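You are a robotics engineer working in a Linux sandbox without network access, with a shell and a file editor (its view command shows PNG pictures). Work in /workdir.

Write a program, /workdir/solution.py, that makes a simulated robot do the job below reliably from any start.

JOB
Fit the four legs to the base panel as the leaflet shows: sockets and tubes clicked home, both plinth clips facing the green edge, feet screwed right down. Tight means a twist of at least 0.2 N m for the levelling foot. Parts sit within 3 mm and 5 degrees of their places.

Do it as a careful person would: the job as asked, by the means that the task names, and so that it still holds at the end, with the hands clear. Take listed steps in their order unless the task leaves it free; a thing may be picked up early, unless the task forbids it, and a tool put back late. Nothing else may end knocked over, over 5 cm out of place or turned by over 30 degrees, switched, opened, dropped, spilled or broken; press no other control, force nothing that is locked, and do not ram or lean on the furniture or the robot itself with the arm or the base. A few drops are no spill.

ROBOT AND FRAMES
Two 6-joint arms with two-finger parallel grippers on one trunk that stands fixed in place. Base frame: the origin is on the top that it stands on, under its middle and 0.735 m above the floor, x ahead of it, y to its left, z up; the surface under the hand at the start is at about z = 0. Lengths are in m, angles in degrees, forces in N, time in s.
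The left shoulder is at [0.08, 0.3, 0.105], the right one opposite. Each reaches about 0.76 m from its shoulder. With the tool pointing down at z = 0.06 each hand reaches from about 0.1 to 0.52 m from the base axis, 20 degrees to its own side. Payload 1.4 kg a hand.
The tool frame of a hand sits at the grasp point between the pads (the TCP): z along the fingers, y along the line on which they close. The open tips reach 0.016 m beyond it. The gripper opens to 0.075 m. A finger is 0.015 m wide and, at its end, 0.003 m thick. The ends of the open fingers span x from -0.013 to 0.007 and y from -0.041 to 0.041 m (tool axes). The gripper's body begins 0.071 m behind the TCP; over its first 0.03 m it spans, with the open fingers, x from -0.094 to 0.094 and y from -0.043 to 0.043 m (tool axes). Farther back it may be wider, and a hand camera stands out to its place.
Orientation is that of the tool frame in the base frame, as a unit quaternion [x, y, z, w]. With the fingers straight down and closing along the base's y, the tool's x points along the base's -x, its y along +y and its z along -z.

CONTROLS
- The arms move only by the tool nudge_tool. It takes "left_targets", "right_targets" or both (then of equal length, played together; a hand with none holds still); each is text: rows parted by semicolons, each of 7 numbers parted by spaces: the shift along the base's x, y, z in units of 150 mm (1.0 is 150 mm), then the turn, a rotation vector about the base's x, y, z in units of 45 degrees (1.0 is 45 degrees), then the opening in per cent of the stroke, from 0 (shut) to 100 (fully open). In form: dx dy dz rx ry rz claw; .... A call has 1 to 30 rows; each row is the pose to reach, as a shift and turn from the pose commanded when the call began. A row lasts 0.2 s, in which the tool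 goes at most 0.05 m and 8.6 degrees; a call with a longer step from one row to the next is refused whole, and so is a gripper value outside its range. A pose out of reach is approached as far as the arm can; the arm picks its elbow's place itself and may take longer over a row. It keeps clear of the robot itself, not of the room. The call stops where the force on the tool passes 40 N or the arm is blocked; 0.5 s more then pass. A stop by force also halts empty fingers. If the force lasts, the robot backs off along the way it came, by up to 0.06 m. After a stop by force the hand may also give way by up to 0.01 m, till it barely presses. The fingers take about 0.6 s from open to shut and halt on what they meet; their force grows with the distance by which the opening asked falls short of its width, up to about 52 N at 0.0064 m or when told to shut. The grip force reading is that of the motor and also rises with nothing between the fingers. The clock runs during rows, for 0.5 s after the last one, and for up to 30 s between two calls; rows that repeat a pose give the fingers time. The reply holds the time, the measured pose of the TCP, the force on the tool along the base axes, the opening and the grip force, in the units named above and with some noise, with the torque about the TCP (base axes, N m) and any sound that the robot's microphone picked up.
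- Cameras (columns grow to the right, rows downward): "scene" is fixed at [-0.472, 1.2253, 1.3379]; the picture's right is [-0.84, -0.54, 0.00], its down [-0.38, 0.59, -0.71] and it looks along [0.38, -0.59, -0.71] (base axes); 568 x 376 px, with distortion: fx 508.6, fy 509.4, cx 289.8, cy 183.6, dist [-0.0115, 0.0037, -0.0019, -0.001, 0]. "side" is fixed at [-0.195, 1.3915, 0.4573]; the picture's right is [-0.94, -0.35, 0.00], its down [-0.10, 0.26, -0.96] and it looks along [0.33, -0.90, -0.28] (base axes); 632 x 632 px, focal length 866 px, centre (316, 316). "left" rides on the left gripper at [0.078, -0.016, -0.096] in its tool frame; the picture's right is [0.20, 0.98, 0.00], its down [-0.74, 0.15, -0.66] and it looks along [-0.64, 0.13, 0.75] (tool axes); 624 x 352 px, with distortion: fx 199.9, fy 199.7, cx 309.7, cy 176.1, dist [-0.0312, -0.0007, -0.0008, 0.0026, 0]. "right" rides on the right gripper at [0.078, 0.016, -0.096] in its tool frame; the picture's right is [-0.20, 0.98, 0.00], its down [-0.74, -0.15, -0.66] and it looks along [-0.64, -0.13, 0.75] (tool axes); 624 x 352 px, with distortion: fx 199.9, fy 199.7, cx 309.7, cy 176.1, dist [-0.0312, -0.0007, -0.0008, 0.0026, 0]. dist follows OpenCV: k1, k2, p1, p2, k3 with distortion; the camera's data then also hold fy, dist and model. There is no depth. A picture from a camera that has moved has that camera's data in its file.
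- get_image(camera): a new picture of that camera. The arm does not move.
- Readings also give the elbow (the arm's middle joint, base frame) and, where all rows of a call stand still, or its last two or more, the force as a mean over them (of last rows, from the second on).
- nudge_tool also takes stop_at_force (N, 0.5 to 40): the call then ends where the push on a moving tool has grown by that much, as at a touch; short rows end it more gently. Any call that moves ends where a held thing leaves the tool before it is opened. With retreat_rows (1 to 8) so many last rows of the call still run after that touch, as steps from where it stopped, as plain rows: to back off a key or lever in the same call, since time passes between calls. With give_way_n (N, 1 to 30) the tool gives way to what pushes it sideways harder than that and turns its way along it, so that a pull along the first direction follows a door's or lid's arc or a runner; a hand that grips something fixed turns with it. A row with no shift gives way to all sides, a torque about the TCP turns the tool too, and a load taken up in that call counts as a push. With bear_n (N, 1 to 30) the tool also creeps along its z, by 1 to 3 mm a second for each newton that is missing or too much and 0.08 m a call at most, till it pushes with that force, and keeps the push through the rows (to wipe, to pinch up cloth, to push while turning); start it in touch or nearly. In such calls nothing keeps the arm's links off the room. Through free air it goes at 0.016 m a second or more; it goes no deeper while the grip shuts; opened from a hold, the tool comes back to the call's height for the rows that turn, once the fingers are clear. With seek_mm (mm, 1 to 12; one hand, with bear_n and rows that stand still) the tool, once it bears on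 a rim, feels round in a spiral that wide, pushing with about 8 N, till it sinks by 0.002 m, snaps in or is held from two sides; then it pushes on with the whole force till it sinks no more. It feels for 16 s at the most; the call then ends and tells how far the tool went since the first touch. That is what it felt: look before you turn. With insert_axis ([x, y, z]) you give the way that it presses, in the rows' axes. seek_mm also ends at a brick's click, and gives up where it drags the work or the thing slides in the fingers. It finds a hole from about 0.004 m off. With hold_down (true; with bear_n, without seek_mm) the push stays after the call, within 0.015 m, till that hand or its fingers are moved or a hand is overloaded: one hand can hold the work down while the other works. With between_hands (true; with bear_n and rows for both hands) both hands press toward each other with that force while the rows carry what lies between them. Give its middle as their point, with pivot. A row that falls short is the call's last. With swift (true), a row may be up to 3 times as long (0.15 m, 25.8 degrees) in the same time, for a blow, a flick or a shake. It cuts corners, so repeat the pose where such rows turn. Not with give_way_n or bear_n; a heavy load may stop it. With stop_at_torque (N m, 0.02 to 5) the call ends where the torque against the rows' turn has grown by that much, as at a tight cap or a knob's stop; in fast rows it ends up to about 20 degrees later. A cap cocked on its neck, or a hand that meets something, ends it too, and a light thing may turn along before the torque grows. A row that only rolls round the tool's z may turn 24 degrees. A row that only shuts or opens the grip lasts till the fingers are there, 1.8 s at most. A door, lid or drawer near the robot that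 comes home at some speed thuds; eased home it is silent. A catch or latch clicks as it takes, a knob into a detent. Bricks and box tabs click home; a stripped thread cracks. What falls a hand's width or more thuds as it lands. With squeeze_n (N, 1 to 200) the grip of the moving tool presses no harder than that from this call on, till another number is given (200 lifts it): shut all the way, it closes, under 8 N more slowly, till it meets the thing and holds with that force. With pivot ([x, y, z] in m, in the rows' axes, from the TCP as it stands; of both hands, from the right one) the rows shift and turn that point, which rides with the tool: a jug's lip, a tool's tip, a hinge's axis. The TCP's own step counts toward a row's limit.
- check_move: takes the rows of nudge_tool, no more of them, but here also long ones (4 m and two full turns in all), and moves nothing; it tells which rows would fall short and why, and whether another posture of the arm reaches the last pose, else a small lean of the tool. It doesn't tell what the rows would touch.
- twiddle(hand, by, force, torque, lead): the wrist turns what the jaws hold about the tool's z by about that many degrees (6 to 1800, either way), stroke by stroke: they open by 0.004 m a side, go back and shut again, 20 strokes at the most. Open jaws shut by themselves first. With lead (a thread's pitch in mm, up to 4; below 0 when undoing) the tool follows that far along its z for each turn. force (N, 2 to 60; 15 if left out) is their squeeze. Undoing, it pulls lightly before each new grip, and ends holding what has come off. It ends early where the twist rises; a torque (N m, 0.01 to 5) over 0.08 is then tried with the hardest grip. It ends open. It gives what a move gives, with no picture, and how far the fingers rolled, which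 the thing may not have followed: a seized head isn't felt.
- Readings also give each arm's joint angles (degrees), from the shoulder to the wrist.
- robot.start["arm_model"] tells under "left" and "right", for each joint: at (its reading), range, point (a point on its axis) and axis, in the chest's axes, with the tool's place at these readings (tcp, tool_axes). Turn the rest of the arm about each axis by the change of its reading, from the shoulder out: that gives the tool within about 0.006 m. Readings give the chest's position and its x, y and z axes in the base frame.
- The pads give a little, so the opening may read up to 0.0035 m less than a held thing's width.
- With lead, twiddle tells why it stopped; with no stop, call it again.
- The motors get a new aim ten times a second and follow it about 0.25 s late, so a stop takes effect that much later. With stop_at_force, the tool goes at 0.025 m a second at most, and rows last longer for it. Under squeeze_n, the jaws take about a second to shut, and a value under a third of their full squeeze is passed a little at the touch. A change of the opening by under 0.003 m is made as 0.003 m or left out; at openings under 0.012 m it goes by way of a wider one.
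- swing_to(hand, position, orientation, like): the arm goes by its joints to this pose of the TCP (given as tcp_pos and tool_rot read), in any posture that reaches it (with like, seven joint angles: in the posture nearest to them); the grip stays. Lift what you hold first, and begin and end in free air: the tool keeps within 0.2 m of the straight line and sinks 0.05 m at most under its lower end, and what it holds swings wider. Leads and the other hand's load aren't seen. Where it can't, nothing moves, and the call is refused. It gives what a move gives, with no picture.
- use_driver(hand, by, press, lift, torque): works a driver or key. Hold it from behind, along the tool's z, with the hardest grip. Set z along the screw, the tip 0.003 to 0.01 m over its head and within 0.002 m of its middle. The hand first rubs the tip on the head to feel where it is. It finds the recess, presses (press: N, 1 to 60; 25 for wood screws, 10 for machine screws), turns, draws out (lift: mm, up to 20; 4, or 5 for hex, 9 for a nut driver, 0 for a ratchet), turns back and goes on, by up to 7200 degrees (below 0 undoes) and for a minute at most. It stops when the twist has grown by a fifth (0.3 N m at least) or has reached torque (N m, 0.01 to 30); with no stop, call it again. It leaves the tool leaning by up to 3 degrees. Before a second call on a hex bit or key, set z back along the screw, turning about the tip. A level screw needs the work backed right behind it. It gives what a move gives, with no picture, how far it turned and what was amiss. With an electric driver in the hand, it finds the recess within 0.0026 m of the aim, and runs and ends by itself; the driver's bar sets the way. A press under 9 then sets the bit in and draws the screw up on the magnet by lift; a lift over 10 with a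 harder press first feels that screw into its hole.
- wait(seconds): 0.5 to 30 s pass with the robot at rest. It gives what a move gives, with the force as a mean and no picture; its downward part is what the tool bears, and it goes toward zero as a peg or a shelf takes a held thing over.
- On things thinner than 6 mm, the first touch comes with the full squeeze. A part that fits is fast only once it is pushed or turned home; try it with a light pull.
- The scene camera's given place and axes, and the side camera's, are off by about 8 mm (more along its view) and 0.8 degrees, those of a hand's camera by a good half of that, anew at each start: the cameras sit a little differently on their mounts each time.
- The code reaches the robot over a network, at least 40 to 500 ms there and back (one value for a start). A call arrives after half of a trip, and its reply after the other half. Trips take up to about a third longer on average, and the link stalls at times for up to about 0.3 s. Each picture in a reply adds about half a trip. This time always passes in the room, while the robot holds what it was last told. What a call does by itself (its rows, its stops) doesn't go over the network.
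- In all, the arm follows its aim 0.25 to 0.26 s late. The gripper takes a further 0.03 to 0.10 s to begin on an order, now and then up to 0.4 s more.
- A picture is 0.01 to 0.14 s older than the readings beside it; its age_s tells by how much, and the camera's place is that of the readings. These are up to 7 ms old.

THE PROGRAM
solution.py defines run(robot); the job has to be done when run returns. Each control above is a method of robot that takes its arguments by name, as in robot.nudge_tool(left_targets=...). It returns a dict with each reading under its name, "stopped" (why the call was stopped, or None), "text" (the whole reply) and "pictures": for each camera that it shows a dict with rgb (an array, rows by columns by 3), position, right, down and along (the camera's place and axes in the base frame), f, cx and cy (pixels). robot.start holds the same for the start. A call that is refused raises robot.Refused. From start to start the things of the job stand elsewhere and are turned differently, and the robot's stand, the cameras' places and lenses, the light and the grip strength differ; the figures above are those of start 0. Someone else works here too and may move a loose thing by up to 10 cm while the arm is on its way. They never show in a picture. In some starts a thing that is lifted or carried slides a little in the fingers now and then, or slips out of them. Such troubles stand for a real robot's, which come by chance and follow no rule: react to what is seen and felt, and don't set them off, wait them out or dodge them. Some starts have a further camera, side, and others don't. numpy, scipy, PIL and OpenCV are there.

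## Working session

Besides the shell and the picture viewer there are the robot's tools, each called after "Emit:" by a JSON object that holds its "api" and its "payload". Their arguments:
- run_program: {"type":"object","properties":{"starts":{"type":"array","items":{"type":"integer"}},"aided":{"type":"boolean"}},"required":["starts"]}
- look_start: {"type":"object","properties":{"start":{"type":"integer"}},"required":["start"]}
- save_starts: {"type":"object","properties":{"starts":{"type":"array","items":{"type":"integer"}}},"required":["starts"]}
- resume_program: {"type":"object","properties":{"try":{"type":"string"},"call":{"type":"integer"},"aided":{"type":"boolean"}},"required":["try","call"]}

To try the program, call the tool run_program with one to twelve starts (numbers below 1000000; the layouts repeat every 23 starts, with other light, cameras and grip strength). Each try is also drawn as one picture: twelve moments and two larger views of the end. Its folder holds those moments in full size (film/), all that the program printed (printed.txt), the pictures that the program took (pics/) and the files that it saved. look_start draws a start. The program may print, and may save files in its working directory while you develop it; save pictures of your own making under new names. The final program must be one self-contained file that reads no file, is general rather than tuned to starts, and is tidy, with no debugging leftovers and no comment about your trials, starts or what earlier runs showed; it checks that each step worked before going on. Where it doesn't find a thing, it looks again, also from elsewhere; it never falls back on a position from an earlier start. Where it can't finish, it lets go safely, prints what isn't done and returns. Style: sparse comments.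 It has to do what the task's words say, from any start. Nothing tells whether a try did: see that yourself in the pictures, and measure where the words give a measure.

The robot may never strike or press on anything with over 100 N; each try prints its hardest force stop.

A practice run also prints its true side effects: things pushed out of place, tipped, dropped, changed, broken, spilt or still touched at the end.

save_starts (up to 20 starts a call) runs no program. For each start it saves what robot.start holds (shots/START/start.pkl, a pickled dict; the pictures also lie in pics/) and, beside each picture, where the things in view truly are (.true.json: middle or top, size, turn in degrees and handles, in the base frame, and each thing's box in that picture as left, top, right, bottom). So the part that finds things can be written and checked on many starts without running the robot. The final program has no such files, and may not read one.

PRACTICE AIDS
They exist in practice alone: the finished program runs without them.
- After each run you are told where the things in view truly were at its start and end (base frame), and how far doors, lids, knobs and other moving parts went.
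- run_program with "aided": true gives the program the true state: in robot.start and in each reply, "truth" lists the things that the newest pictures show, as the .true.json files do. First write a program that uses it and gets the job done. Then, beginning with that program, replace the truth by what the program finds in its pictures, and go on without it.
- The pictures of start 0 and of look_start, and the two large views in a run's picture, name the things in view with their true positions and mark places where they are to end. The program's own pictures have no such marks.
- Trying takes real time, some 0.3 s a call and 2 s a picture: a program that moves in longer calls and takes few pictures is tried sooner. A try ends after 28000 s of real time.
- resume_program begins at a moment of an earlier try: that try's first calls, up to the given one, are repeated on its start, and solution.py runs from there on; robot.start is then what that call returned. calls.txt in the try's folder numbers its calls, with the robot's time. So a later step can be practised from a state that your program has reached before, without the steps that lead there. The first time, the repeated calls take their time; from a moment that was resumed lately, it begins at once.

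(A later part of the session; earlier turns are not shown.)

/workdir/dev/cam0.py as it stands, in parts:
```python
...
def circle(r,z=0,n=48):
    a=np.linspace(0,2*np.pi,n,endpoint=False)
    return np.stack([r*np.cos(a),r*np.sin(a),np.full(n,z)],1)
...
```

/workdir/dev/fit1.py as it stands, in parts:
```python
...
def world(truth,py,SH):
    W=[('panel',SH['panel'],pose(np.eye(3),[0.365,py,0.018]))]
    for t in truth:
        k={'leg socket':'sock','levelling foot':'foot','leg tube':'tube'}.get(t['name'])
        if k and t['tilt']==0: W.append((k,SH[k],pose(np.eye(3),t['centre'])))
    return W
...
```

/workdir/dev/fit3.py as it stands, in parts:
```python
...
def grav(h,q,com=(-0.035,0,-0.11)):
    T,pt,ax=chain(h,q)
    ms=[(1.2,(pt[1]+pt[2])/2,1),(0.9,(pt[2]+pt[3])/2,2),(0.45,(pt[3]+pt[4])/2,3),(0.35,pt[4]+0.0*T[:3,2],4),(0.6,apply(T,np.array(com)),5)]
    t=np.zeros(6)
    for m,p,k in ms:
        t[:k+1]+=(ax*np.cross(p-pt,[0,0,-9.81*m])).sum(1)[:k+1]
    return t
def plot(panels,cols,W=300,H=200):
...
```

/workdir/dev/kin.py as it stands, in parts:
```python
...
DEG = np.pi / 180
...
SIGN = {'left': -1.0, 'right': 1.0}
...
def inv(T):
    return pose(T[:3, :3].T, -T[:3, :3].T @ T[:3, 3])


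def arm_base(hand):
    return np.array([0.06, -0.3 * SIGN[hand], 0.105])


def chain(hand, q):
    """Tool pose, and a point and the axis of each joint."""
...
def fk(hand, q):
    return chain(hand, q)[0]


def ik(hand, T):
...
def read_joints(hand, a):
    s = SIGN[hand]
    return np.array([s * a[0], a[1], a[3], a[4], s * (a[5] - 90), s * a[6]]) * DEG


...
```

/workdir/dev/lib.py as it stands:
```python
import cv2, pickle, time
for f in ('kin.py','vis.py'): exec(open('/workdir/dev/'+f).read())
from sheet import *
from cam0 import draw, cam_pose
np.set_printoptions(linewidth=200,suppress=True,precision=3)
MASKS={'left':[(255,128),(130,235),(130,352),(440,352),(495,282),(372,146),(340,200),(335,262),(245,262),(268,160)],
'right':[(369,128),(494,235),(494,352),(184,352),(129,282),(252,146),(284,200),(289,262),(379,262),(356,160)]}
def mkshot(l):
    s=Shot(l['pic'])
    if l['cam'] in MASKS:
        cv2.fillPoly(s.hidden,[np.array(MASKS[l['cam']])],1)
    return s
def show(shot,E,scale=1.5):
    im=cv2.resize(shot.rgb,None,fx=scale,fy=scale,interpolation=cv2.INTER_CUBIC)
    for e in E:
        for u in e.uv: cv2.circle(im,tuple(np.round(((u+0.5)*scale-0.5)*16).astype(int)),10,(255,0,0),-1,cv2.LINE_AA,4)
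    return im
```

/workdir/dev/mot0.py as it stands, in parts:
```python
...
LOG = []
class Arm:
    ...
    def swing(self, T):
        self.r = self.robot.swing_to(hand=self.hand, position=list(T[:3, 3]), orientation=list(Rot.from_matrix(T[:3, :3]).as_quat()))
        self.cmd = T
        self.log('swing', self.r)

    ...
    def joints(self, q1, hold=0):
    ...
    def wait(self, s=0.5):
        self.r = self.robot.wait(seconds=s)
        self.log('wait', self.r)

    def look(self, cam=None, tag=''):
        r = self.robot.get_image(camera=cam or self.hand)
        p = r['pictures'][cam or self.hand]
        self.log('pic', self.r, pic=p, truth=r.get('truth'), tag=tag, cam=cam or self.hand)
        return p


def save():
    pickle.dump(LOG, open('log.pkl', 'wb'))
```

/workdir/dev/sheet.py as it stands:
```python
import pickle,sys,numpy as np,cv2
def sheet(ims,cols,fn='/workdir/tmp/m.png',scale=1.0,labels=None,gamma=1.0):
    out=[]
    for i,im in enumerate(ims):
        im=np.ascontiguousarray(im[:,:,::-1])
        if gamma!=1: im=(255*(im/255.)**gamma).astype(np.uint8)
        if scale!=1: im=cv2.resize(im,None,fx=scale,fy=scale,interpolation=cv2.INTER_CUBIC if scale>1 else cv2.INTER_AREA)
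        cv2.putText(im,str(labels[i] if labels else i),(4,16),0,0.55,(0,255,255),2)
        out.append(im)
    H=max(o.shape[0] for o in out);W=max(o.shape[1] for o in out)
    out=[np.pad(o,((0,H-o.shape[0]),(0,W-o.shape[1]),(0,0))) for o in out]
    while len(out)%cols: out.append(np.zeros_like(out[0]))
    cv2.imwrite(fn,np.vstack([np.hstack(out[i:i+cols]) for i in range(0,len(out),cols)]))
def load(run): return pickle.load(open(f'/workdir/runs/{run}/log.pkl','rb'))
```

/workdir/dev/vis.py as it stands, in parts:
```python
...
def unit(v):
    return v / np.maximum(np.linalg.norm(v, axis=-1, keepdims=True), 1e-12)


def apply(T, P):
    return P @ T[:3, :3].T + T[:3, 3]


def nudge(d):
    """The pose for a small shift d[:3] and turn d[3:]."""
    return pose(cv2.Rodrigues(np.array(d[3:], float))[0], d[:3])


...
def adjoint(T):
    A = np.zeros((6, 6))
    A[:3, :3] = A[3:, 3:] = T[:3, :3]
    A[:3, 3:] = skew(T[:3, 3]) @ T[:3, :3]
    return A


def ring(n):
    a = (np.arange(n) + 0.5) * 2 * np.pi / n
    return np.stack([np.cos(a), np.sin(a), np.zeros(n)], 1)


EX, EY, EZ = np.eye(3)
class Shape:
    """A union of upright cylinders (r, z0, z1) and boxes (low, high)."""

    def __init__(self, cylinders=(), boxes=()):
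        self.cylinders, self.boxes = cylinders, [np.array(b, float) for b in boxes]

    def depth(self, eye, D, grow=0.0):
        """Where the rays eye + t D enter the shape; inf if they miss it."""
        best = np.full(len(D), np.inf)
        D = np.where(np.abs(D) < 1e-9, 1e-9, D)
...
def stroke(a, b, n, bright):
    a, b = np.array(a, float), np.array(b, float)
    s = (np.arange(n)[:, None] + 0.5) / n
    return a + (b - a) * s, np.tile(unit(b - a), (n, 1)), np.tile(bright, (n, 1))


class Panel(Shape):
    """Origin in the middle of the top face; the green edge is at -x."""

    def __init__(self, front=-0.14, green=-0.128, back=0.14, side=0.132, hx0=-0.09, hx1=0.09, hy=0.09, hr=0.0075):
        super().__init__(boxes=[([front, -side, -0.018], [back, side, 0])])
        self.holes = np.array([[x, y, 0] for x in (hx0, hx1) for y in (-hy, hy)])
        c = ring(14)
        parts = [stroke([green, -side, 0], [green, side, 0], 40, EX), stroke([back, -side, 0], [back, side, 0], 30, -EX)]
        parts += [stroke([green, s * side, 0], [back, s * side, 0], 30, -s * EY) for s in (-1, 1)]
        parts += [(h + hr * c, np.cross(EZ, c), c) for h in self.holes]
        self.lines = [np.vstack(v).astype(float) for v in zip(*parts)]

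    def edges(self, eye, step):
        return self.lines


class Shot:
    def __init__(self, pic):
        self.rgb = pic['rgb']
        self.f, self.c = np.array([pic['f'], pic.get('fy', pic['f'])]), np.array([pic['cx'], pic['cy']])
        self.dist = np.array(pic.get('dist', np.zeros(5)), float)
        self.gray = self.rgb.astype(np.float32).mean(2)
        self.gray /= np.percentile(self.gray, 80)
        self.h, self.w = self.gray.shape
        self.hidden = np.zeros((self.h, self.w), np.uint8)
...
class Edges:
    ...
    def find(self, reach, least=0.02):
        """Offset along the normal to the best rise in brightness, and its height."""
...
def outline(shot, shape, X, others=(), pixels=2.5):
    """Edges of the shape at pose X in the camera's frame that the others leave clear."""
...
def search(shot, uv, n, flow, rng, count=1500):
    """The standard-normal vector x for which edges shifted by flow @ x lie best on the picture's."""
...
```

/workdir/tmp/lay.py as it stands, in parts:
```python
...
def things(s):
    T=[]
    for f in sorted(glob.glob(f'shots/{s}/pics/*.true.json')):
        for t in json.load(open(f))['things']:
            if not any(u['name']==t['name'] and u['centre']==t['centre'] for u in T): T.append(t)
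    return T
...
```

```bash
cd /workdir/dev && export OMP_NUM_THREADS=1 OPENBLAS_NUM_THREADS=1 && cat exp2.py && cat > band.py <<'E'
from fit3 import *
pan=[]
for run in ('006_start3','006_start13','006_start17'):
  L=load(run)
  for h in ('left','right'):
    D=[];prev=None
    for l in L:
      if l['kind']=='pic' and l['hand']==h:
        r=l['r'];q=read_joints(h,r[h+'_joint angles']);qc=ik(h,l['cmd'])
        if prev is not None: D.append((qc-prev,qc-q,grav(h,q)))
        prev=q
    d,e,g=[np.array(x) for x in zip(*D)]
    d/=DEG;e/=DEG
    pan+=[('%s%s j%d'%(run[-2:],h[0],j),g[:,j] if j in(1,2,3,4) else d[:,j],e[:,j],d[:,j]) for j in range(6)]
    s=''
    for j in range(6):
      k=np.abs(d[:,j])>3
      A=np.c_[np.ones(len(d)),np.sign(d[:,j]),g[:,j],np.sign(d[:,j])*np.abs(g[:,j])][k]
      x=np.linalg.lstsq(A,e[k,j],rcond=1e-3)[0]
      print(run,h,j,x.round(2),(A@x-e[k,j]).std().round(2))
plot(pan,6)
E
python3 band.py
```

```text
def run(robot):
    arms={h:Arm(robot,h) for h in ('left','right')}
    LOG.append(dict(kind='start',r=robot.start))
    for h,a in arms.items():
        T=a.T.copy();T[2,3]=0.14
        a.swing(T)
    ys=[t['centre'][1] for t in robot.start['truth'] if t['name']=='leg socket']
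    P=np.array([0.365,0.065,0.018])
    rng=np.random.default_rng(1)
    for h,a in arms.items():
        m=np.array([1,1,1,1,1,1]) if h=='left' else np.array([-1,1,1,1,-1,-1])
        M=inv(a.T)@pose(np.array([robot.start['pictures'][h][k] for k in ('right','down','along')]).T,robot.start['pictures'][h]['position'])
        M=pose(rz(0),[0,0,0]);M[:3,2]=[-.64,-.13*SIGN[h],.75];M[:3,3]=[.078,.016*SIGN[h],-.096]
        a.joints(np.array([10,-10,90,80,0,0])*m*DEG)
        n=0
        while n<40:
            az=rng.uniform(-100,100)+45*SIGN[h];tilt=rng.uniform(-10,45)
            R=tool_rot(az*DEG,tilt*DEG)
            if n%4==3: R=R@rx(rng.uniform(-30,30)*DEG)
            p=np.array([rng.uniform(0.2,0.44),rng.uniform(-0.12,0.25),rng.uniform(0.1,0.25)])
            T=pose(R,p);q=ik(h,T)
            if margin(q)<4*DEG: continue
            C=T@M
            d=P-C[:3,3];d/=np.linalg.norm(d)
            w=R@np.array([-.35,0,.93])
            if d@w<np.cos(25*DEG) or C[2,3]<0.13: continue
            q0=ik(h,a.cmd);ok=True
            for s in np.linspace(0,1,20):
                F=fk(h,q0+(q-q0)*s)
                pts=np.array([[0,0,0.016,1],[.094,0,-.1,1],[-.094,.05,-.08,1],[-.094,-.05,-.08,1],[-.12,0,-.22,1]])@F.T
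                if pts[:,2].min()<0.085 or pts[:,0].max()>0.52 or np.hypot(pts[:,0],pts[:,1]).min()<0.13: ok=False
            if not ok: continue
            n+=1
            if not a.joints(q):
                a.swing(T)
            a.wait(0.7)
            a.look()
        a.joints(np.array([10,-10,90,80,0,0])*m*DEG)
        a.joints(np.array([40,-15,100,80,0,0])*m*DEG)
    save()
006_start3 left 0 [0.12 0.28 0.   0.  ] 0.21
006_start3 left 1 [ 0.14  0.11 -0.05  0.13] 0.3
006_start3 left 2 [-0.43  2.36  0.07 -0.33] 0.28
006_start3 left 3 [-0.04  0.57  0.27  0.62] 0.27
006_start3 left 4 [ 0.03  0.58 -2.27  0.59] 0.16
006_start3 left 5 [0.12 0.52 5.44 6.55] 0.17
006_start3 right 0 [-0.05  0.23  0.    0.  ] 0.2
006_start3 right 1 [ 0.4   0.38 -0.08  0.1 ] 0.18
006_start3 right 2 [ 0.06 -0.09 -0.08  0.22] 0.3
006_start3 right 3 [-0.06  0.66  0.21  0.4 ] 0.21
006_start3 right 4 [ 0.01  0.7  -2.65 -0.53] 0.16
006_start3 right 5 [-0.03  0.58  2.16  2.39] 0.13
006_start13 left 0 [0.04 0.33 0.   0.  ] 0.14
006_start13 left 1 [-0.04 -0.01 -0.02  0.14] 0.2
006_start13 left 2 [ 0.74 -0.39 -0.19  0.25] 0.24
006_start13 left 3 [-0.04  0.63  0.25  0.43] 0.16
006_start13 left 4 [ 0.02  0.52 -1.39  1.41] 0.12
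006_start13 left 5 [ 0.05  0.68 -2.39  4.99] 0.12
006_start13 right 0 [-0.02  0.21  0.    0.  ] 0.15
006_start13 right 1 [ 0.26  0.42 -0.06  0.09] 0.22
006_start13 right 2 [-2.    0.86  0.39 -0.02] 0.3
006_start13 right 3 [ 0.06  0.62 -0.31  0.14] 0.23
006_start13 right 4 [ 0.03  0.49 -0.26  1.73] 0.14
006_start13 right 5 [ 0.    0.65 -0.71  3.54] 0.14
006_start17 left 0 [0.1  0.22 0.   0.  ] 0.12
006_start17 left 1 [-0.05  0.14 -0.02  0.12] 0.27
006_start17 left 2 [-0.46  0.35  0.06  0.1 ] 0.42
006_start17 left 3 [ 0.1   0.46 -0.03  0.67] 0.29
006_start17 left 4 [ 0.    0.62 -2.18 -0.79] 0.11
006_start17 left 5 [ 0.11  0.56 -1.8   0.36] 0.15
006_start17 right 0 [-0.05  0.23  0.    0.  ] 0.2
006_start17 right 1 [ 0.04  0.39 -0.01  0.09] 0.27
006_start17 right 2 [ 0.89 -0.92 -0.22  0.39] 0.34
006_start17 right 3 [-0.18  0.67  0.36  0.27] 0.21
006_start17 right 4 [-0.02  0.64 -0.57  2.21] 0.14
006_start17 right 5 [ -0.05   0.57  -9.15 -13.99] 0.2
```

```bash
cd /workdir/dev && cat fit2.py | head -70; python3 - <<'E'
import json,pickle
d=json.load(open('/workdir/shots/0/pics/000_scene.true.json')) if 0 else None
import glob
print(glob.glob('/workdir/shots/0/*'),glob.glob('/workdir/shots/0/pics/*'))
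s=pickle.load(open('/workdir/shots/0/start.pkl','rb'))
print(s.keys()); print(s['text'])
E
```

```text
from fit1 import *
out=pickle.load(open('fit1.pkl','rb'))
names=['green','back','side','hx0','hx1','hy','hr','s_peg','s_fr','s_f0','s_f1','s_cup','s_top','f_hub','f_d0','f_dr','f_top','f_bot','bias']
x=np.array([-.126,.14,.132,-.092,.088,.087,.0075,.0075,.029,-.010,-.006,.021,.022,.02,.011,.029,.021,-.021,0])
def mk(x):
    return dict(panel=Panel(-.14,*x[:7]),sock=Shape([(x[7],-.022,x[9]),(x[8],x[9],x[10]),(x[11],x[10],x[12])]),foot=Shape([(x[13],x[17],x[14]),(x[15],x[14],x[16])]),tube=Shape(TUBE))
for it in range(5):
    SH=mk(x);HH=np.zeros((len(x),)*2);bb=np.zeros(len(x));inl=[]
    for o in out:
        l=o['l'];s=mkshot(l);W=world(l['truth'],0.065,SH);C0,S=prior(l)
        o['C'],o['H'],o['inl'],n=fitcam(s,C0,S,W,o['C']);inl.append(o['inl'])
        Js=[];Jc=[];os_=[];gs=[]
        for w,e in zip(W,edges(s,o['C'],W)):
            if e is None or not len(e.Q): continue
            X=inv(o['C'])@w[2];P=apply(inv(X),e.Q);G=e.J[:,:3]@X[:3,:3]
            J=np.zeros((len(P),len(x)));J[:,-1]=1
            if w[0]=='panel':
                near=lambda a,b:abs(a-b)<1e-6
                J[:,0]=near(P[:,0],x[0])*G[:,0];J[:,1]=near(P[:,0],x[1])*G[:,0];J[:,2]=near(abs(P[:,1]),x[2])*G[:,1]*np.sign(P[:,1])
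                hole=(abs(P[:,1])<0.11)&(abs(P[:,0])<0.11)
                J[:,3]=hole*(P[:,0]<0)*G[:,0];J[:,4]=hole*(P[:,0]>0)*G[:,0];J[:,5]=hole*G[:,1]*np.sign(P[:,1])
                c=np.c_[np.where(P[:,0]<0,x[3],x[4]),np.sign(P[:,1])*x[5],0*P[:,0]]
                J[:,6]=hole*(G*unit(P-c)).sum(1)
            elif w[0] in('sock','foot'):
                r=np.hypot(P[:,0],P[:,1]);rad=(G[:,0]*P[:,0]+G[:,1]*P[:,1])/r
                for k in ((7,8,11) if w[0]=='sock' else (13,15)): J[:,k]=(abs(r-x[k])<1e-6)*rad
                for k in ((9,10,12) if w[0]=='sock' else (14,16,17)): J[:,k]=(abs(P[:,2]-x[k])<1e-6)*G[:,2]
            a,g=e.find(2.5)
            Js.append(J);Jc.append(-e.J);os_.append(a);gs.append(g)
        Js,Jc,a,g=np.vstack(Js),np.vstack(Jc),np.concatenate(os_),np.concatenate(gs)
        w=(g>0)*np.minimum(g/0.15,1)**2/(1+(a/(1.0 if it<2 else .6))**2)**2
        Hc=Jc.T@(Jc*w[:,None])+np.eye(6)*1e-3;Hx=Jc.T@(Js*w[:,None])
        HH+=Js.T@(Js*w[:,None])-Hx.T@np.linalg.solve(Hc,Hx);bb+=Js.T@(w*a)-Hx.T@np.linalg.solve(Hc,Jc.T@(w*a))
    d=np.linalg.solve(HH+np.eye(len(x))*1e3*np.r_[np.ones(len(x)-1),0],bb);x[:-1]+=d[:-1]
    print(np.mean(inl).round(3),' '.join('%s %.2f'%(n,v*1000) for n,v in zip(names,x)),d[-1])
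pickle.dump(out,open('fit2.pkl','wb'))
['/workdir/shots/0/start.pkl', '/workdir/shots/0/pics'] ['/workdir/shots/0/pics/000_scene.png', '/workdir/shots/0/pics/000_left.json', '/workdir/shots/0/pics/000_left.png', '/workdir/shots/0/pics/000_side.true.json', '/workdir/shots/0/pics/000_scene.json', '/workdir/shots/0/pics/000_scene.true.json', '/workdir/shots/0/pics/000_right.true.json', '/workdir/shots/0/pics/000_right.png', '/workdir/shots/0/pics/000_left.true.json', '/workdir/shots/0/pics/000_side.json', '/workdir/shots/0/pics/000_right.json', '/workdir/shots/0/pics/000_side.png']
dict_keys(['stopped', 'text', 'time', 'left_tcp_pos', 'left_tool_rot', 'left_force', 'left_torque', 'left_finger_gap', 'left_grip_force', 'left_joint angles', 'left_elbow', 'right_tcp_pos', 'right_tool_rot', 'right_force', 'right_torque', 'right_finger_gap', 'right_grip_force', 'right_joint angles', 'right_elbow', 'chest position', 'chest axes', 'pictures', 'arm_model'])
time: 0.0
left_tcp_pos: [0.3973, 0.2949, 0.115]
left_tool_rot: [-0.002, 1.0, -0.005, -0.007]
left_force: [-0.1, -0.3, -0.1]
left_torque: [-0.01, 0.01, 0.0]
left_finger_gap: 0.0749
left_grip_force: 0.0
left_joint angles: [0.5, 25.2, 0.0, 76.2, 79.4, 89.4, 0.7]
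left_elbow: [0.1921, 0.2991, 0.344]
right_tcp_pos: [0.3975, -0.295, 0.1223]
right_tool_rot: [0.003, 1.0, 0.005, -0.01]
right_force: [0.5, 0.8, 0.3]
right_torque: [-0.03, -0.01, -0.03]
right_finger_gap: 0.0749
right_grip_force: 0.1
right_joint angles: [0.5, 25.8, 0.0, 73.6, 81.7, 89.4, 0.7]
right_elbow: [0.1949, -0.299, 0.343]
chest position: [0.0001, 0.0001, 0.105]
chest axes: [[1.0, 0.0, 0.0], [0.0, 1.0, 0.0], [0.0, 0.0, 1.0]]
```

```bash
cd /workdir/dev && export OMP_NUM_THREADS=1 OPENBLAS_NUM_THREADS=1 && python3 -c "
from sheet import *
L=load('005_start0')
P=[l['pic']['rgb'] for l in L if l['kind']=='pic']
c=lambda i,x,y,r=40:cv2.resize(P[i][max(0,y-r):y+r,max(0,x-r):x+r],None,fx=200/r,fy=200/r,interpolation=cv2.INTER_CUBIC)
sheet([c(0,275,122),c(2,396,98),c(3,287,155),c(8,572,40),c(9,394,90),c(9,430,55,55),c(9,520,55,55),c(9,325,45,45)],4,gamma=0.7)
" && echo ok
```

```text
ok
```

View /workdir/tmp/m.png

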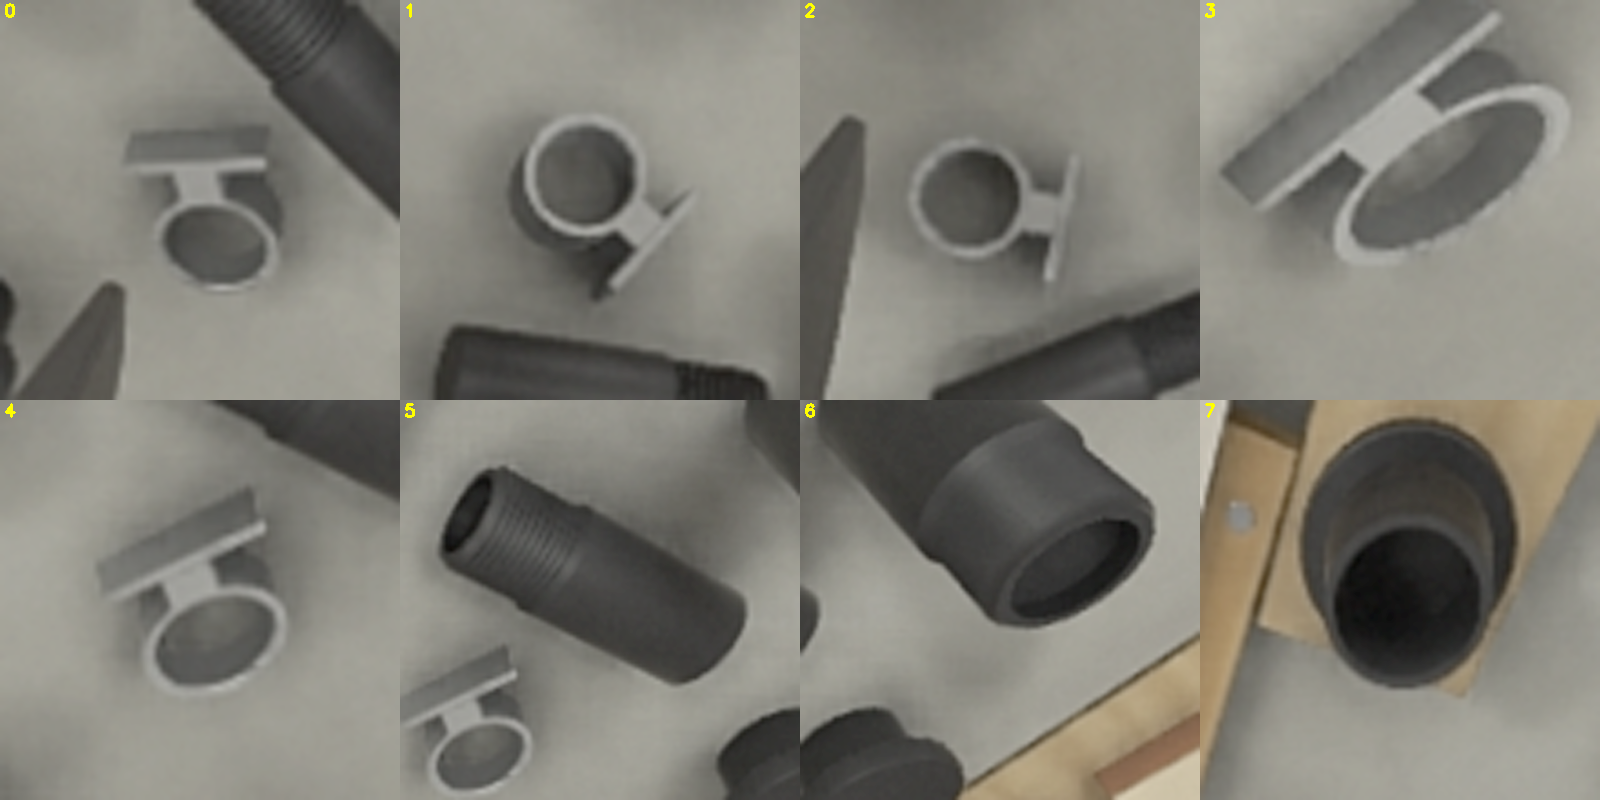

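```bash
cd /workdir/dev && python3 - <<'E'
from sheet import *
L=load('005_start0')
l=[l for l in L if l['kind']=='pic'][3]
print({k:v for k,v in l['pic'].items() if k!='rgb'})
print(l['truth'][:3])
print([ (l['kind'],l['r']['time']) for l in L[1:14]])
E
cat > shapes.py <<'E'


class Panel(Shape):
    """Origin in the middle of the top face; the green edge is at -x."""
    holes = np.array([[x, y, 0] for x in (-0.09, 0.09) for y in (-0.085, 0.085)])

    def __init__(self):
        green, back, side = -0.126, 0.14, 0.132
        super().__init__(boxes=[([-back, -side, -0.018], [back, side, 0])])
        c = ring(14)
        parts = [stroke([green, -side, 0], [green, side, 0], 40, EX), stroke([back, -side, 0], [back, side, 0], 30, -EX)]
        parts += [stroke([green, s * side, 0], [back, s * side, 0], 30, -s * EY) for s in (-1, 1)]
        parts += [(h + 0.0077 * c, np.cross(EZ, c), c) for h in self.holes]
        self.lines = [np.vstack(v).astype(float) for v in zip(*parts)]

    def edges(self, eye, step):
        return self.lines


class Clip(Shape):
    """Origin in the middle of the ring; the plate faces +x. Its top face is the bright one."""

    def __init__(self, bore=0.0175, rim=0.021, neck=0.007, inner=0.032, outer=0.035, wing=0.023, top=0.009):
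        super().__init__([(rim, -top, top)], [([rim - 0.002, -neck, -top], [inner, neck, top]), ([inner, -wing, -top], [outer, wing, top])])
        c = ring(32)
        k = c[(c[:, 0] < 0) | (np.abs(c[:, 1]) * rim > neck + 0.003)]
        parts = [(bore * c + top * EZ, np.cross(EZ, c), c), (rim * k + top * EZ, np.cross(EZ, k), -k),
                 stroke([outer, -wing, top], [outer, wing, top], 14, -EX)]
        for s in (-1, 1):
            parts += [stroke([inner, s * (neck + 0.001), top], [inner, s * wing, top], 5, EX),
                      stroke([rim, s * neck, top], [inner, s * neck, top], 4, -s * EY)]
        self.lines = [np.vstack(v).astype(float) for v in zip(*parts)]

    def edges(self, eye, step):
        return self.lines


SHAPES = {'panel': Panel(), 'clip': Clip(),
          'socket': Shape([(0.007, -0.022, -0.010), (0.029, -0.010, -0.0055), (0.0215, -0.0055, 0.022)]),
          'tube': Shape([(0.017, -0.0535, 0.0215), (0.015, 0.0215, 0.0535)]),
          'foot': Shape([(0.0205, -0.021, 0.009), (0.0287, 0.009, 0.021)])}
E
python3 - <<'E'
s=open('/workdir/dev/vis.py').read()
a=s.index('class Panel(Shape)');b=s.index('class Shot')
open('/workdir/dev/vis_old.py','w').write(s)
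open('/workdir/dev/vis.py','w').write(s[:a]+s[b:])
E
cat > world.py <<'E'


def shift(p):
    return pose(np.eye(3), p)


def camera_mount(hand):
    s = SIGN[hand]
    along, right = unit(np.array([-0.6423, -0.133 * s, 0.7549])), np.array([-0.2028 * s, 0.9792, 0])
    right = unit(right - along * (along @ right))
    return pose(np.array([right, np.cross(along, right), along]).T, [0.0788, 0.0156 * s, -0.0961])


def weight_torque(T, at, axes):
    masses = [(1.2, (at[1] + at[2]) / 2, 2), (0.9, (at[2] + at[3]) / 2, 3), (0.45, (at[3] + at[4]) / 2, 4),
              (0.35, at[4], 5), (0.6, apply(T, np.array([-0.035, 0, -0.11])), 6)]
    torque = np.zeros(6)
    for mass, p, n in masses:
        torque[:n] += 9.81 * mass * (axes[:n, 1] * (p[0] - at[:n, 0]) - axes[:n, 0] * (p[1] - at[:n, 1]))
    return torque


class Belief:
    """One covariance over the errors of both arms' geometry and of the places of all things."""
    size = 80 + 6 * 40

    def __init__(self):
        self.P = np.zeros((self.size, self.size))
        self.members = []

    def join(self, member, sigma):
        taken = np.zeros(self.size + 1, bool)
        for m in self.members:
            taken[m.slot] = True
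        start = next(i for i in range(self.size) if not taken[i:i + len(sigma)].any())
        member.slot, member.belief = slice(start, start + len(sigma)), self
        self.members.append(member)
        self.reset(member.slot, sigma)

    def reset(self, slot, sigma):
        self.P[slot], self.P[:, slot] = 0, 0
        self.P[slot, slot] = np.diag(np.square(sigma))

    def learn(self, A, H, g):
        """Take in a measurement of A @ error, with information matrix H and gradient g."""
        PA = self.P @ A.T
        M = np.linalg.inv(np.eye(len(H)) + H @ A @ PA)
        self.P -= PA @ M @ H @ PA.T
        self.P = (self.P + self.P.T) / 2
        step = PA @ M @ g
        for m in self.members:
            m.correct(step[m.slot])


def spread(xy, z, tilt, yaw):
    return np.array([xy, xy, z, tilt * DEG, tilt * DEG, yaw * DEG])


class Thing:
    """A part, placed in the frame of its parent: the room (None), another thing or a hand."""

    def __init__(self, kind, T, parent=None):
        self.kind, self.shape, self.T, self.parent = kind, SHAPES[kind], T, parent

    @property
    def pose(self):
        return self.T if self.parent is None else self.parent.pose @ self.T

    def correct(self, d):
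        if d.any():
            self.T = pose(nudge(d)[:3, :3] @ self.T[:3, :3], self.T[:3, 3] + d[:3])

    def jacobian(self):
        J = np.zeros((6, Belief.size)) if self.parent is None else self.parent.jacobian()
        J[:, self.slot] = adjoint((np.eye(4) if self.parent is None else self.parent.pose) @ shift(self.T[:3, 3]))
        return J


class Linkage:
    """Where a hand and its camera truly are, given the joint readings."""
    OFFSET, LASH, FLEX, JITTER, BASE, MOUNT = (slice(a, b) for a, b in ((0, 6), (6, 12), (12, 18), (18, 24), (24, 30), (30, 36)))
    JITTER_SIGMA = np.array([0.06, 0.05, 0.05, 0.1, 0.08, 0.08]) * DEG

    def __init__(self, hand, belief):
        self.hand = hand
        self.x = np.r_[np.zeros(6), np.array([-0.14, -0.04, -0.02, -0.02, -0.08, -0.05, 0, 0.04, 0.05, 0.45, 0.45, 0]) * DEG,
                       np.zeros(18)]
        belief.join(self, np.r_[np.array([0.8, 0.8, 0.8, 2.2, 1.6, 3, *[0.05] * 6, 0, 0.03, 0.03, 0.25, 0.25, 0]) * DEG,
                                self.JITTER_SIGMA, spread(0.006, 0.003, 0.8, 0), spread(0.003, 0.003, 0.3, 0.3)])
        self.q, self.lean, self.load = np.zeros(6), np.zeros(6), np.zeros(6)

    def correct(self, d):
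        self.x += d

    def moved(self, q, lean):
        self.q, self.lean = q, lean
        self.x[self.JITTER] = 0
        self.belief.reset(slice(self.slot.start + self.JITTER.start, self.slot.start + self.JITTER.stop), self.JITTER_SIGMA)

    def stand(self):
        b = shift(arm_base(self.hand))
        return b @ nudge(self.x[self.BASE]) @ inv(b)

    def sag(self, q):
        return self.x[self.OFFSET] + self.x[self.FLEX] * weight_torque(*chain(self.hand, q))

    def angles(self):
        return self.q + self.sag(self.q) + self.x[self.LASH] * self.lean + self.x[self.JITTER] + self.x[self.FLEX] * self.load

    @property
    def pose(self):
        return self.stand() @ fk(self.hand, self.angles())

    @property
    def mount(self):
        return camera_mount(self.hand) @ nudge(self.x[self.MOUNT])

    @property
    def camera(self):
        return self.pose @ self.mount

    def readings_for(self, T):
        """The joint readings at which the tool truly is at T, or None."""
        q = ik(self.hand, inv(self.stand()) @ T)
        return None if q is None else q - self.sag(q - self.x[self.OFFSET])

    def jacobian(self, camera=False):
        T, at, axes = chain(self.hand, self.angles())
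        turn = adjoint(self.stand()) @ np.r_[np.cross(at, axes).T, axes.T]
        J = np.zeros((6, Belief.size))
        J[:, self.slot] = np.c_[turn, turn * self.lean, turn * (weight_torque(T, at, axes) + self.load), turn,
                                adjoint(shift(arm_base(self.hand))), adjoint(self.camera) * camera]
        return J


def covariance_root(S):
    w, V = np.linalg.eigh(S)
    return V * np.sqrt(np.maximum(w, 0))


class Fit:
    """The best match of a thing's outline in one picture, within what is known of its place."""

    def __init__(self, shot, link, thing, others, rng):
        self.quality, self.count = 0.0, 0
        C = inv(link.camera)
        X = C @ thing.pose
        rest = [(o.shape, C @ o.pose) for o in others]
        e = outline(shot, thing.shape, X, rest)
        if len(e.Q) < 12:
            return
        self.A = adjoint(C) @ (thing.jacobian() - link.jacobian(camera=True))
        S = self.A @ link.belief.P @ self.A.T
        L = covariance_root(S)
        z = np.zeros(6)
        if ((e.J @ L) ** 2).sum(1).mean() > 1.3 ** 2:
            few = slice(None, None, 1 + len(e.Q) // 70)
            z = L @ search(shot, e.uv[few], e.n[few], e.flow[few] @ L, rng)[0]
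        for reach, scale in ((3.0, 1.5), (2.5, 1.0), (2.0, 0.7), (2.0, 0.6)):
            e = outline(shot, thing.shape, nudge(z) @ X, rest)
            if len(e.Q) < 12:
                return
            off, rise = e.find(reach)
            off += thing.shape.bias
            w = np.minimum(rise / 0.12, 1) ** 2 / (1 + (off / scale) ** 2) ** 2
            w /= 0.3 ** 2 * (1 + w.sum() / 30)
            J = np.c_[e.J, np.ones(len(w))]
            H, g = J.T @ (J * w[:, None]), J.T @ (w * off)
            H[6, 6] += 1 / 0.15 ** 2
            self.H = H[:6, :6] - np.outer(H[:6, 6], H[:6, 6]) / H[6, 6]
            self.g = g[:6] - H[:6, 6] * g[6] / H[6, 6] + self.H @ z
            pull = np.linalg.solve(np.eye(6) + self.H @ S, self.g)
            last, z = z, S @ pull
        good = (rise > 0.04) & (np.abs(off - e.J @ (z - last)) < 0.8)
        self.edges, self.good, self.count, self.quality, self.surprise = e, good, len(good), good.mean(), np.sqrt(max(pull @ z, 0))
E
sed -i 's/    """A union of upright cylinders (r, z0, z1) and boxes (low, high)."""/&\n    bias = 0.15/' vis.py
sed -i 's/^    holes = np.array(\[\[x, y, 0\] for x in (-0.09, 0.09).*/&\n    bias = 0.0/; s/^    """Origin in the middle of the ring.*/&\n    bias = 0.0/' shapes.py
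cat > lib.py <<'E'
import cv2, pickle, time, os
for f in ('kin.py','vis.py','shapes.py','world.py'): exec(compile(open('/workdir/dev/'+f).read(),'/workdir/dev/'+f,'exec'))
from sheet import *
np.set_printoptions(linewidth=200,suppress=True,precision=3)
MASKS={'left':[(255,128),(130,235),(130,352),(440,352),(495,282),(372,146),(340,200),(335,262),(245,262),(268,160)],
'right':[(369,128),(494,235),(494,352),(184,352),(129,282),(252,146),(284,200),(289,262),(379,262),(356,160)]}
def mkshot(l):
    s=Shot(l['pic'])
    if l['cam'] in MASKS:
        cv2.fillPoly(s.hidden,[np.array(MASKS[l['cam']])],1)
    return s
def dots(im,uv,col,scale,r=10):
    for u in uv: cv2.circle(im,tuple(np.round(((u+0.5)*scale-0.5)*16).astype(int)),r,col,-1,cv2.LINE_AA,4)
def show(shot,F,scale=1.5):
    im=cv2.resize(shot.rgb,None,fx=scale,fy=scale,interpolation=cv2.INTER_CUBIC)
    for f in F:
        if f.count: dots(im,f.edges.uv[f.good],(0,255,0),scale);dots(im,f.edges.uv[~f.good],(255,0,0),scale)
    return im
KIND={'leg socket':'socket','leg tube':'tube','levelling foot':'foot','plinth clip':'clip'}
def truth_all(L):
    out=[]
    for l in L:
        for t in l.get('truth') or l['r'].get('truth') or []:
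            if t['name'] in KIND and not any(np.linalg.norm(np.subtract(t['centre'],o['centre']))<.01 for o in out): out.append(t)
    return out
E
python3 - <<'E'
from lib import *
L=load('005_start0')
for t in truth_all(L): print(t)
E
```

```text
{'position': array([0.3025, 0.4458, 0.3778]), 'right': array([-0.3592, -0.9322, -0.0445]), 'down': array([-0.9332,  0.359 ,  0.0142]), 'along': array([ 0.0027,  0.0466, -0.9989]), 'f': 199.9, 'cx': 309.7, 'cy': 176.1, 'fy': 199.7, 'dist': array([-0.0312, -0.0007, -0.0008,  0.0026,  0.    ]), 'model': 'radial', 'age_s': 0.133}
[{'name': 'plinth clip', 'centre': [0.351, 0.487, 0.009], 'size': [0.046, 0.056, 0.018], 'yaw': -33.0, 'tilt': 0, 'foot_top_z': [0.0, 0.018]}, {'name': 'plinth clip', 'centre': [0.627, -0.196, 0.009], 'size': [0.046, 0.056, 0.018], 'yaw': 88.0, 'tilt': 0, 'foot_top_z': [0.0, 0.018]}, {'name': 'leg socket', 'centre': [0.166, 0.35, 0.022], 'size': [0.058, 0.058, 0.044], 'yaw': 145.0, 'tilt': 27, 'foot_top_z': [-0.016, 0.061]}]
[('swing', 0.9), ('swing', 1.7), ('nudge', 3.6), ('wait', 4.7), ('wait', 5.7), ('wait', 7.3), ('wait', 9.8), ('pic', 9.8), ('nudge', 12.0), ('wait', 13.1), ('wait', 14.1), ('wait', 15.7), ('wait', 18.2)]
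{'name': 'plinth clip', 'centre': [0.351, 0.487, 0.009], 'size': [0.046, 0.056, 0.018], 'yaw': -33.0, 'tilt': 0, 'foot_top_z': [0.0, 0.018]}
{'name': 'plinth clip', 'centre': [0.627, -0.196, 0.009], 'size': [0.046, 0.056, 0.018], 'yaw': 88.0, 'tilt': 0, 'foot_top_z': [0.0, 0.018]}
{'name': 'leg socket', 'centre': [0.166, 0.35, 0.022], 'size': [0.058, 0.058, 0.044], 'yaw': 145.0, 'tilt': 27, 'foot_top_z': [-0.016, 0.061]}
{'name': 'leg tube', 'centre': [0.216, 0.5, 0.054], 'size': [0.034, 0.034, 0.107], 'yaw': -90.0, 'tilt': 0, 'foot_top_z': [0.0, 0.107]}
{'name': 'levelling foot', 'centre': [0.465, 0.459, 0.021], 'size': [0.058, 0.058, 0.042], 'yaw': -166.0, 'tilt': 0, 'foot_top_z': [0.0, 0.042]}
{'name': 'leg socket', 'centre': [0.297, -0.042, 0.028], 'size': [0.058, 0.058, 0.044], 'yaw': -81.0, 'tilt': 0, 'foot_top_z': [0.006, 0.05]}
{'name': 'leg tube', 'centre': [0.158, -0.148, 0.017], 'size': [0.034, 0.034, 0.107], 'yaw': -139.0, 'tilt': 90, 'foot_top_z': [0.0, 0.034]}
{'name': 'levelling foot', 'centre': [0.428, -0.16, 0.021], 'size': [0.058, 0.058, 0.042], 'yaw': 67.0, 'tilt': 0, 'foot_top_z': [0.0, 0.042]}
{'name': 'leg socket', 'centre': [0.312, 0.351, 0.028], 'size': [0.058, 0.058, 0.044], 'yaw': -87.0, 'tilt': 0, 'foot_top_z': [0.006, 0.05]}
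{'name': 'leg tube', 'centre': [0.281, 0.477, 0.017], 'size': [0.034, 0.034, 0.107], 'yaw': -89.0, 'tilt': 90, 'foot_top_z': [0.0, 0.034]}
{'name': 'levelling foot', 'centre': [0.307, 0.617, 0.021], 'size': [0.058, 0.058, 0.042], 'yaw': 45.0, 'tilt': 0, 'foot_top_z': [0.0, 0.042]}
{'name': 'leg socket', 'centre': [0.388, -0.028, 0.028], 'size': [0.058, 0.058, 0.044], 'yaw': -81.0, 'tilt': 0, 'foot_top_z': [0.006, 0.05]}
{'name': 'leg tube', 'centre': [0.342, -0.229, 0.017], 'size': [0.034, 0.034, 0.107], 'yaw': 179.0, 'tilt': 90, 'foot_top_z': [0.0, 0.034]}
{'name': 'levelling foot', 'centre': [0.15, -0.044, 0.021], 'size': [0.058, 0.058, 0.042], 'yaw': 121.0, 'tilt': 0, 'foot_top_z': [0.0, 0.042]}
```

```bash
cd /workdir/dev && export OMP_NUM_THREADS=1 OPENBLAS_NUM_THREADS=1 && python3 - <<'E'
from lib import *
for q in ([90,5,85,80,40,-90], [60,-10,100,80,40,-90], [30,-15,110,75,40,-90], [0,0,85,75,40,-90], [-25,-5,95,75,40,-90], [-40,0,90,75,40,-90],[40,-15,100,80,0,0],[20,10,80,70,40,-90],[20,0,85,80,-40,90],[-10,0,85,80,-40,90],[-30,-15,105,75,-35,90],[60,0,85,80,-40,90],[-30,-20,100,70,0,0],[-45,-25,105,65,0,0]):
    q=np.array(q)*DEG;T,at,ax=chain('left',q);C=T@camera_mount('left')
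    # where picture row 70 meets table
    d=C[:3,:3]@np.array([0,(70-176)/200,1]);p=C[:3,3]-d*C[2,3]/d[2]
    print((q/DEG).round(),'tcp',T[:3,3].round(2),'cam',C[:3,3].round(2),'along',C[:3,2].round(2),'sees',p[:2].round(2))
E
cat cover.py | head -40
```

```text
[ 90.   5.  85.  80.  40. -90.] tcp [0.2  0.62 0.26] cam [0.2  0.61 0.38] along [-0.01  0.04 -1.  ] sees [0.4  0.66]
[ 60. -10. 100.  80.  40. -90.] tcp [0.31 0.45 0.25] cam [0.3  0.44 0.38] along [ 0.01  0.04 -1.  ] sees [0.5  0.38]
[ 30. -15. 110.  75.  40. -90.] tcp [0.33 0.29 0.23] cam [0.32 0.29 0.35] along [ 0.03  0.03 -1.  ] sees [0.45 0.16]
[  0.   0.  85.  75.  40. -90.] tcp [0.38 0.16 0.29] cam [0.35 0.16 0.41] along [ 0.21  0.01 -0.98] sees [ 0.48 -0.06]
[-25.  -5.  95.  75.  40. -90.] tcp [0.26 0.05 0.26] cam [0.25 0.06 0.38] along [ 0.12 -0.05 -0.99] sees [ 0.23 -0.16]
[-40.   0.  90.  75.  40. -90.] tcp [ 0.21 -0.01  0.26] cam [0.19 0.01 0.39] along [ 0.1  -0.08 -0.99] sees [ 0.13 -0.2 ]
[ 40. -15. 100.  80.   0.   0.] tcp [0.22 0.44 0.2 ] cam [0.15 0.36 0.27] along [ 0.54  0.63 -0.56] sees [0.25 0.46]
[ 20.  10.  80.  70.  40. -90.] tcp [0.46 0.29 0.26] cam [0.43 0.29 0.38] along [ 0.2   0.08 -0.98] sees [0.61 0.13]
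[ 20.   0.  85.  80. -40.  90.] tcp [0.3  0.54 0.28] cam [0.25 0.52 0.4 ] along [ 0.36  0.13 -0.92] sees [0.3  0.76]
[-10.   0.  85.  80. -40.  90.] tcp [0.38 0.39 0.28] cam [0.34 0.39 0.4 ] along [ 0.38 -0.07 -0.92] sees [0.5  0.58]
[-30. -15. 105.  75. -35.  90.] tcp [0.34 0.29 0.24] cam [0.3  0.32 0.36] along [ 0.29 -0.27 -0.92] sees [0.48 0.4 ]
[ 60.   0.  85.  80. -40.  90.] tcp [0.09 0.63 0.28] cam [0.07 0.59 0.4 ] along [ 0.2   0.33 -0.92] sees [-0.05  0.81]
[-30. -20. 100.  70.   0.   0.] tcp [0.27 0.18 0.22] cam [0.16 0.22 0.27] along [ 0.88 -0.35 -0.33] sees [0.39 0.11]
[-45. -25. 105.  65.   0.   0.] tcp [0.23 0.13 0.22] cam [0.13 0.2  0.26] along [ 0.77 -0.58 -0.25] sees [0.35 0.01]
from kin import *
import cv2
def mount(hand):
    s=SIGN[hand]
    a=np.array([-0.6423,-0.133*s,0.7549]);r=np.array([-0.2028*s,0.9792,0]);a/=np.linalg.norm(a);r-=a*(a@r);r/=np.linalg.norm(r)
    return pose(np.array([r,np.cross(a,r),a]).T,[0.0788,0.0156*s,-0.0961])
hand='left'
mask=np.zeros((352,624),np.uint8)
cv2.fillPoly(mask,[np.array([(255,130),(130,235),(130,352),(440,352),(490,280),(370,150),(340,200),(335,265),(250,265),(265,180)])],1)
mask[:8]=1;mask[-8:]=1;mask[:,:8]=1;mask[:,-8:]=1
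G=np.array([(x,y,0.02) for x in np.arange(0.05,0.69,0.02) for y in np.arange(-0.05,0.68,0.02) if np.hypot(x-.06,y-.3)>0.07 and not (x>0.52 and -0.02<y<0.3) and np.hypot(x,y)>0.08])
def qual(q):
    C=fk(hand,q)@mount(hand)
    ok=np.ones(len(G),bool)
    for d in ([0,0,0],[.03,0,0],[-.03,0,0],[0,.03,0],[0,-.03,0]):
        P=(G+d-C[:3,3])@C[:3,:3]
        z=np.maximum(P[:,2],1e-3)
        u=(P[:,0]/z*195+310);v=(P[:,1]/z*195+176)
        ins=(u>=0)&(u<624)&(v>=0)&(v<352)
        ok&=ins&(mask[np.clip(v,0,351).astype(int),np.clip(u,0,623).astype(int)]==0)
    D=C[:3,3]-G;d=np.linalg.norm(D,axis=1)
    return ok*np.clip(np.minimum((D[:,2]/d)/0.7,0.45/d),0,1)**2
rng=np.random.default_rng(0)
Q=[];V=[]
while len(Q)<6000:
    q=np.round(np.array([rng.uniform(-70,100),rng.uniform(-50,30),rng.uniform(30,130),rng.uniform(60,82),rng.choice([0,0,-20,20,-40,40]),rng.choice([0,0,-45,45,-90,90])])/5)*5*DEG
    T=fk(hand,q)
    if T[2,3]<0.155 or T[0,3]>0.42 or T[1,3]<0.08 or margin(q)<5*DEG or T[2,2]>-0.5 or np.hypot(T[0,3]-.06,T[1,3]-.3)<0.13: continue
    Q.append(q);V.append(qual(q))
V=np.array(V);N=5
sel=list(rng.integers(0,len(Q),N))
for it in range(6):
    for i in range(N):
        o=V[[s for j,s in enumerate(sel) if j!=i]]
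        b=o.max(0)
        sc=np.sqrt(np.maximum(V,b)).mean(1)+0.3*np.sqrt(np.maximum(np.minimum(V,b),np.sort(o,0)[-2])).mean(1)
        sel[i]=sc.argmax()
b=V[sel].max(0);print(np.percentile(b,[0,1,5,25,50]))
print(G[b<0.3])
for s in sel: print((Q[s]/DEG).round(),fk(hand,Q[s])[:3,3].round(3),(fk(hand,Q[s])@mount(hand))[:3,3].round(3),(V[s]>0.5).mean())
```

```bash
cd /workdir/dev && cat > exp4.py <<'E'

SURVEY=[[90,5,85,80,40,-90],[60,-10,100,80,40,-90],[45,15,70,75,40,-90],[25,-10,100,75,40,-90],[0,0,85,75,40,-90],[-30,-5,95,75,40,-90],[-35,-20,100,70,0,0],[-20,-10,100,78,-38,90],[40,-15,100,80,0,0]]
def run(robot):
    arms={h:Arm(robot,h) for h in ('left','right')}
    LOG.append(dict(kind='start',r=robot.start))
    for h,a in arms.items():
        T=a.T.copy();T[2,3]=0.14
        a.swing(T)
    for h,a in arms.items():
        m=np.array([1,1,1,1,1,1]) if h=='left' else np.array([-1,1,1,1,-1,-1])
        for q in SURVEY:
            a.joints(np.array(q)*m*DEG,hold=2);a.wait(0.5);a.look()
    save()
E
cat kin.py mot0.py exp4.py > ../solution.py
```

```text
(no output)
```

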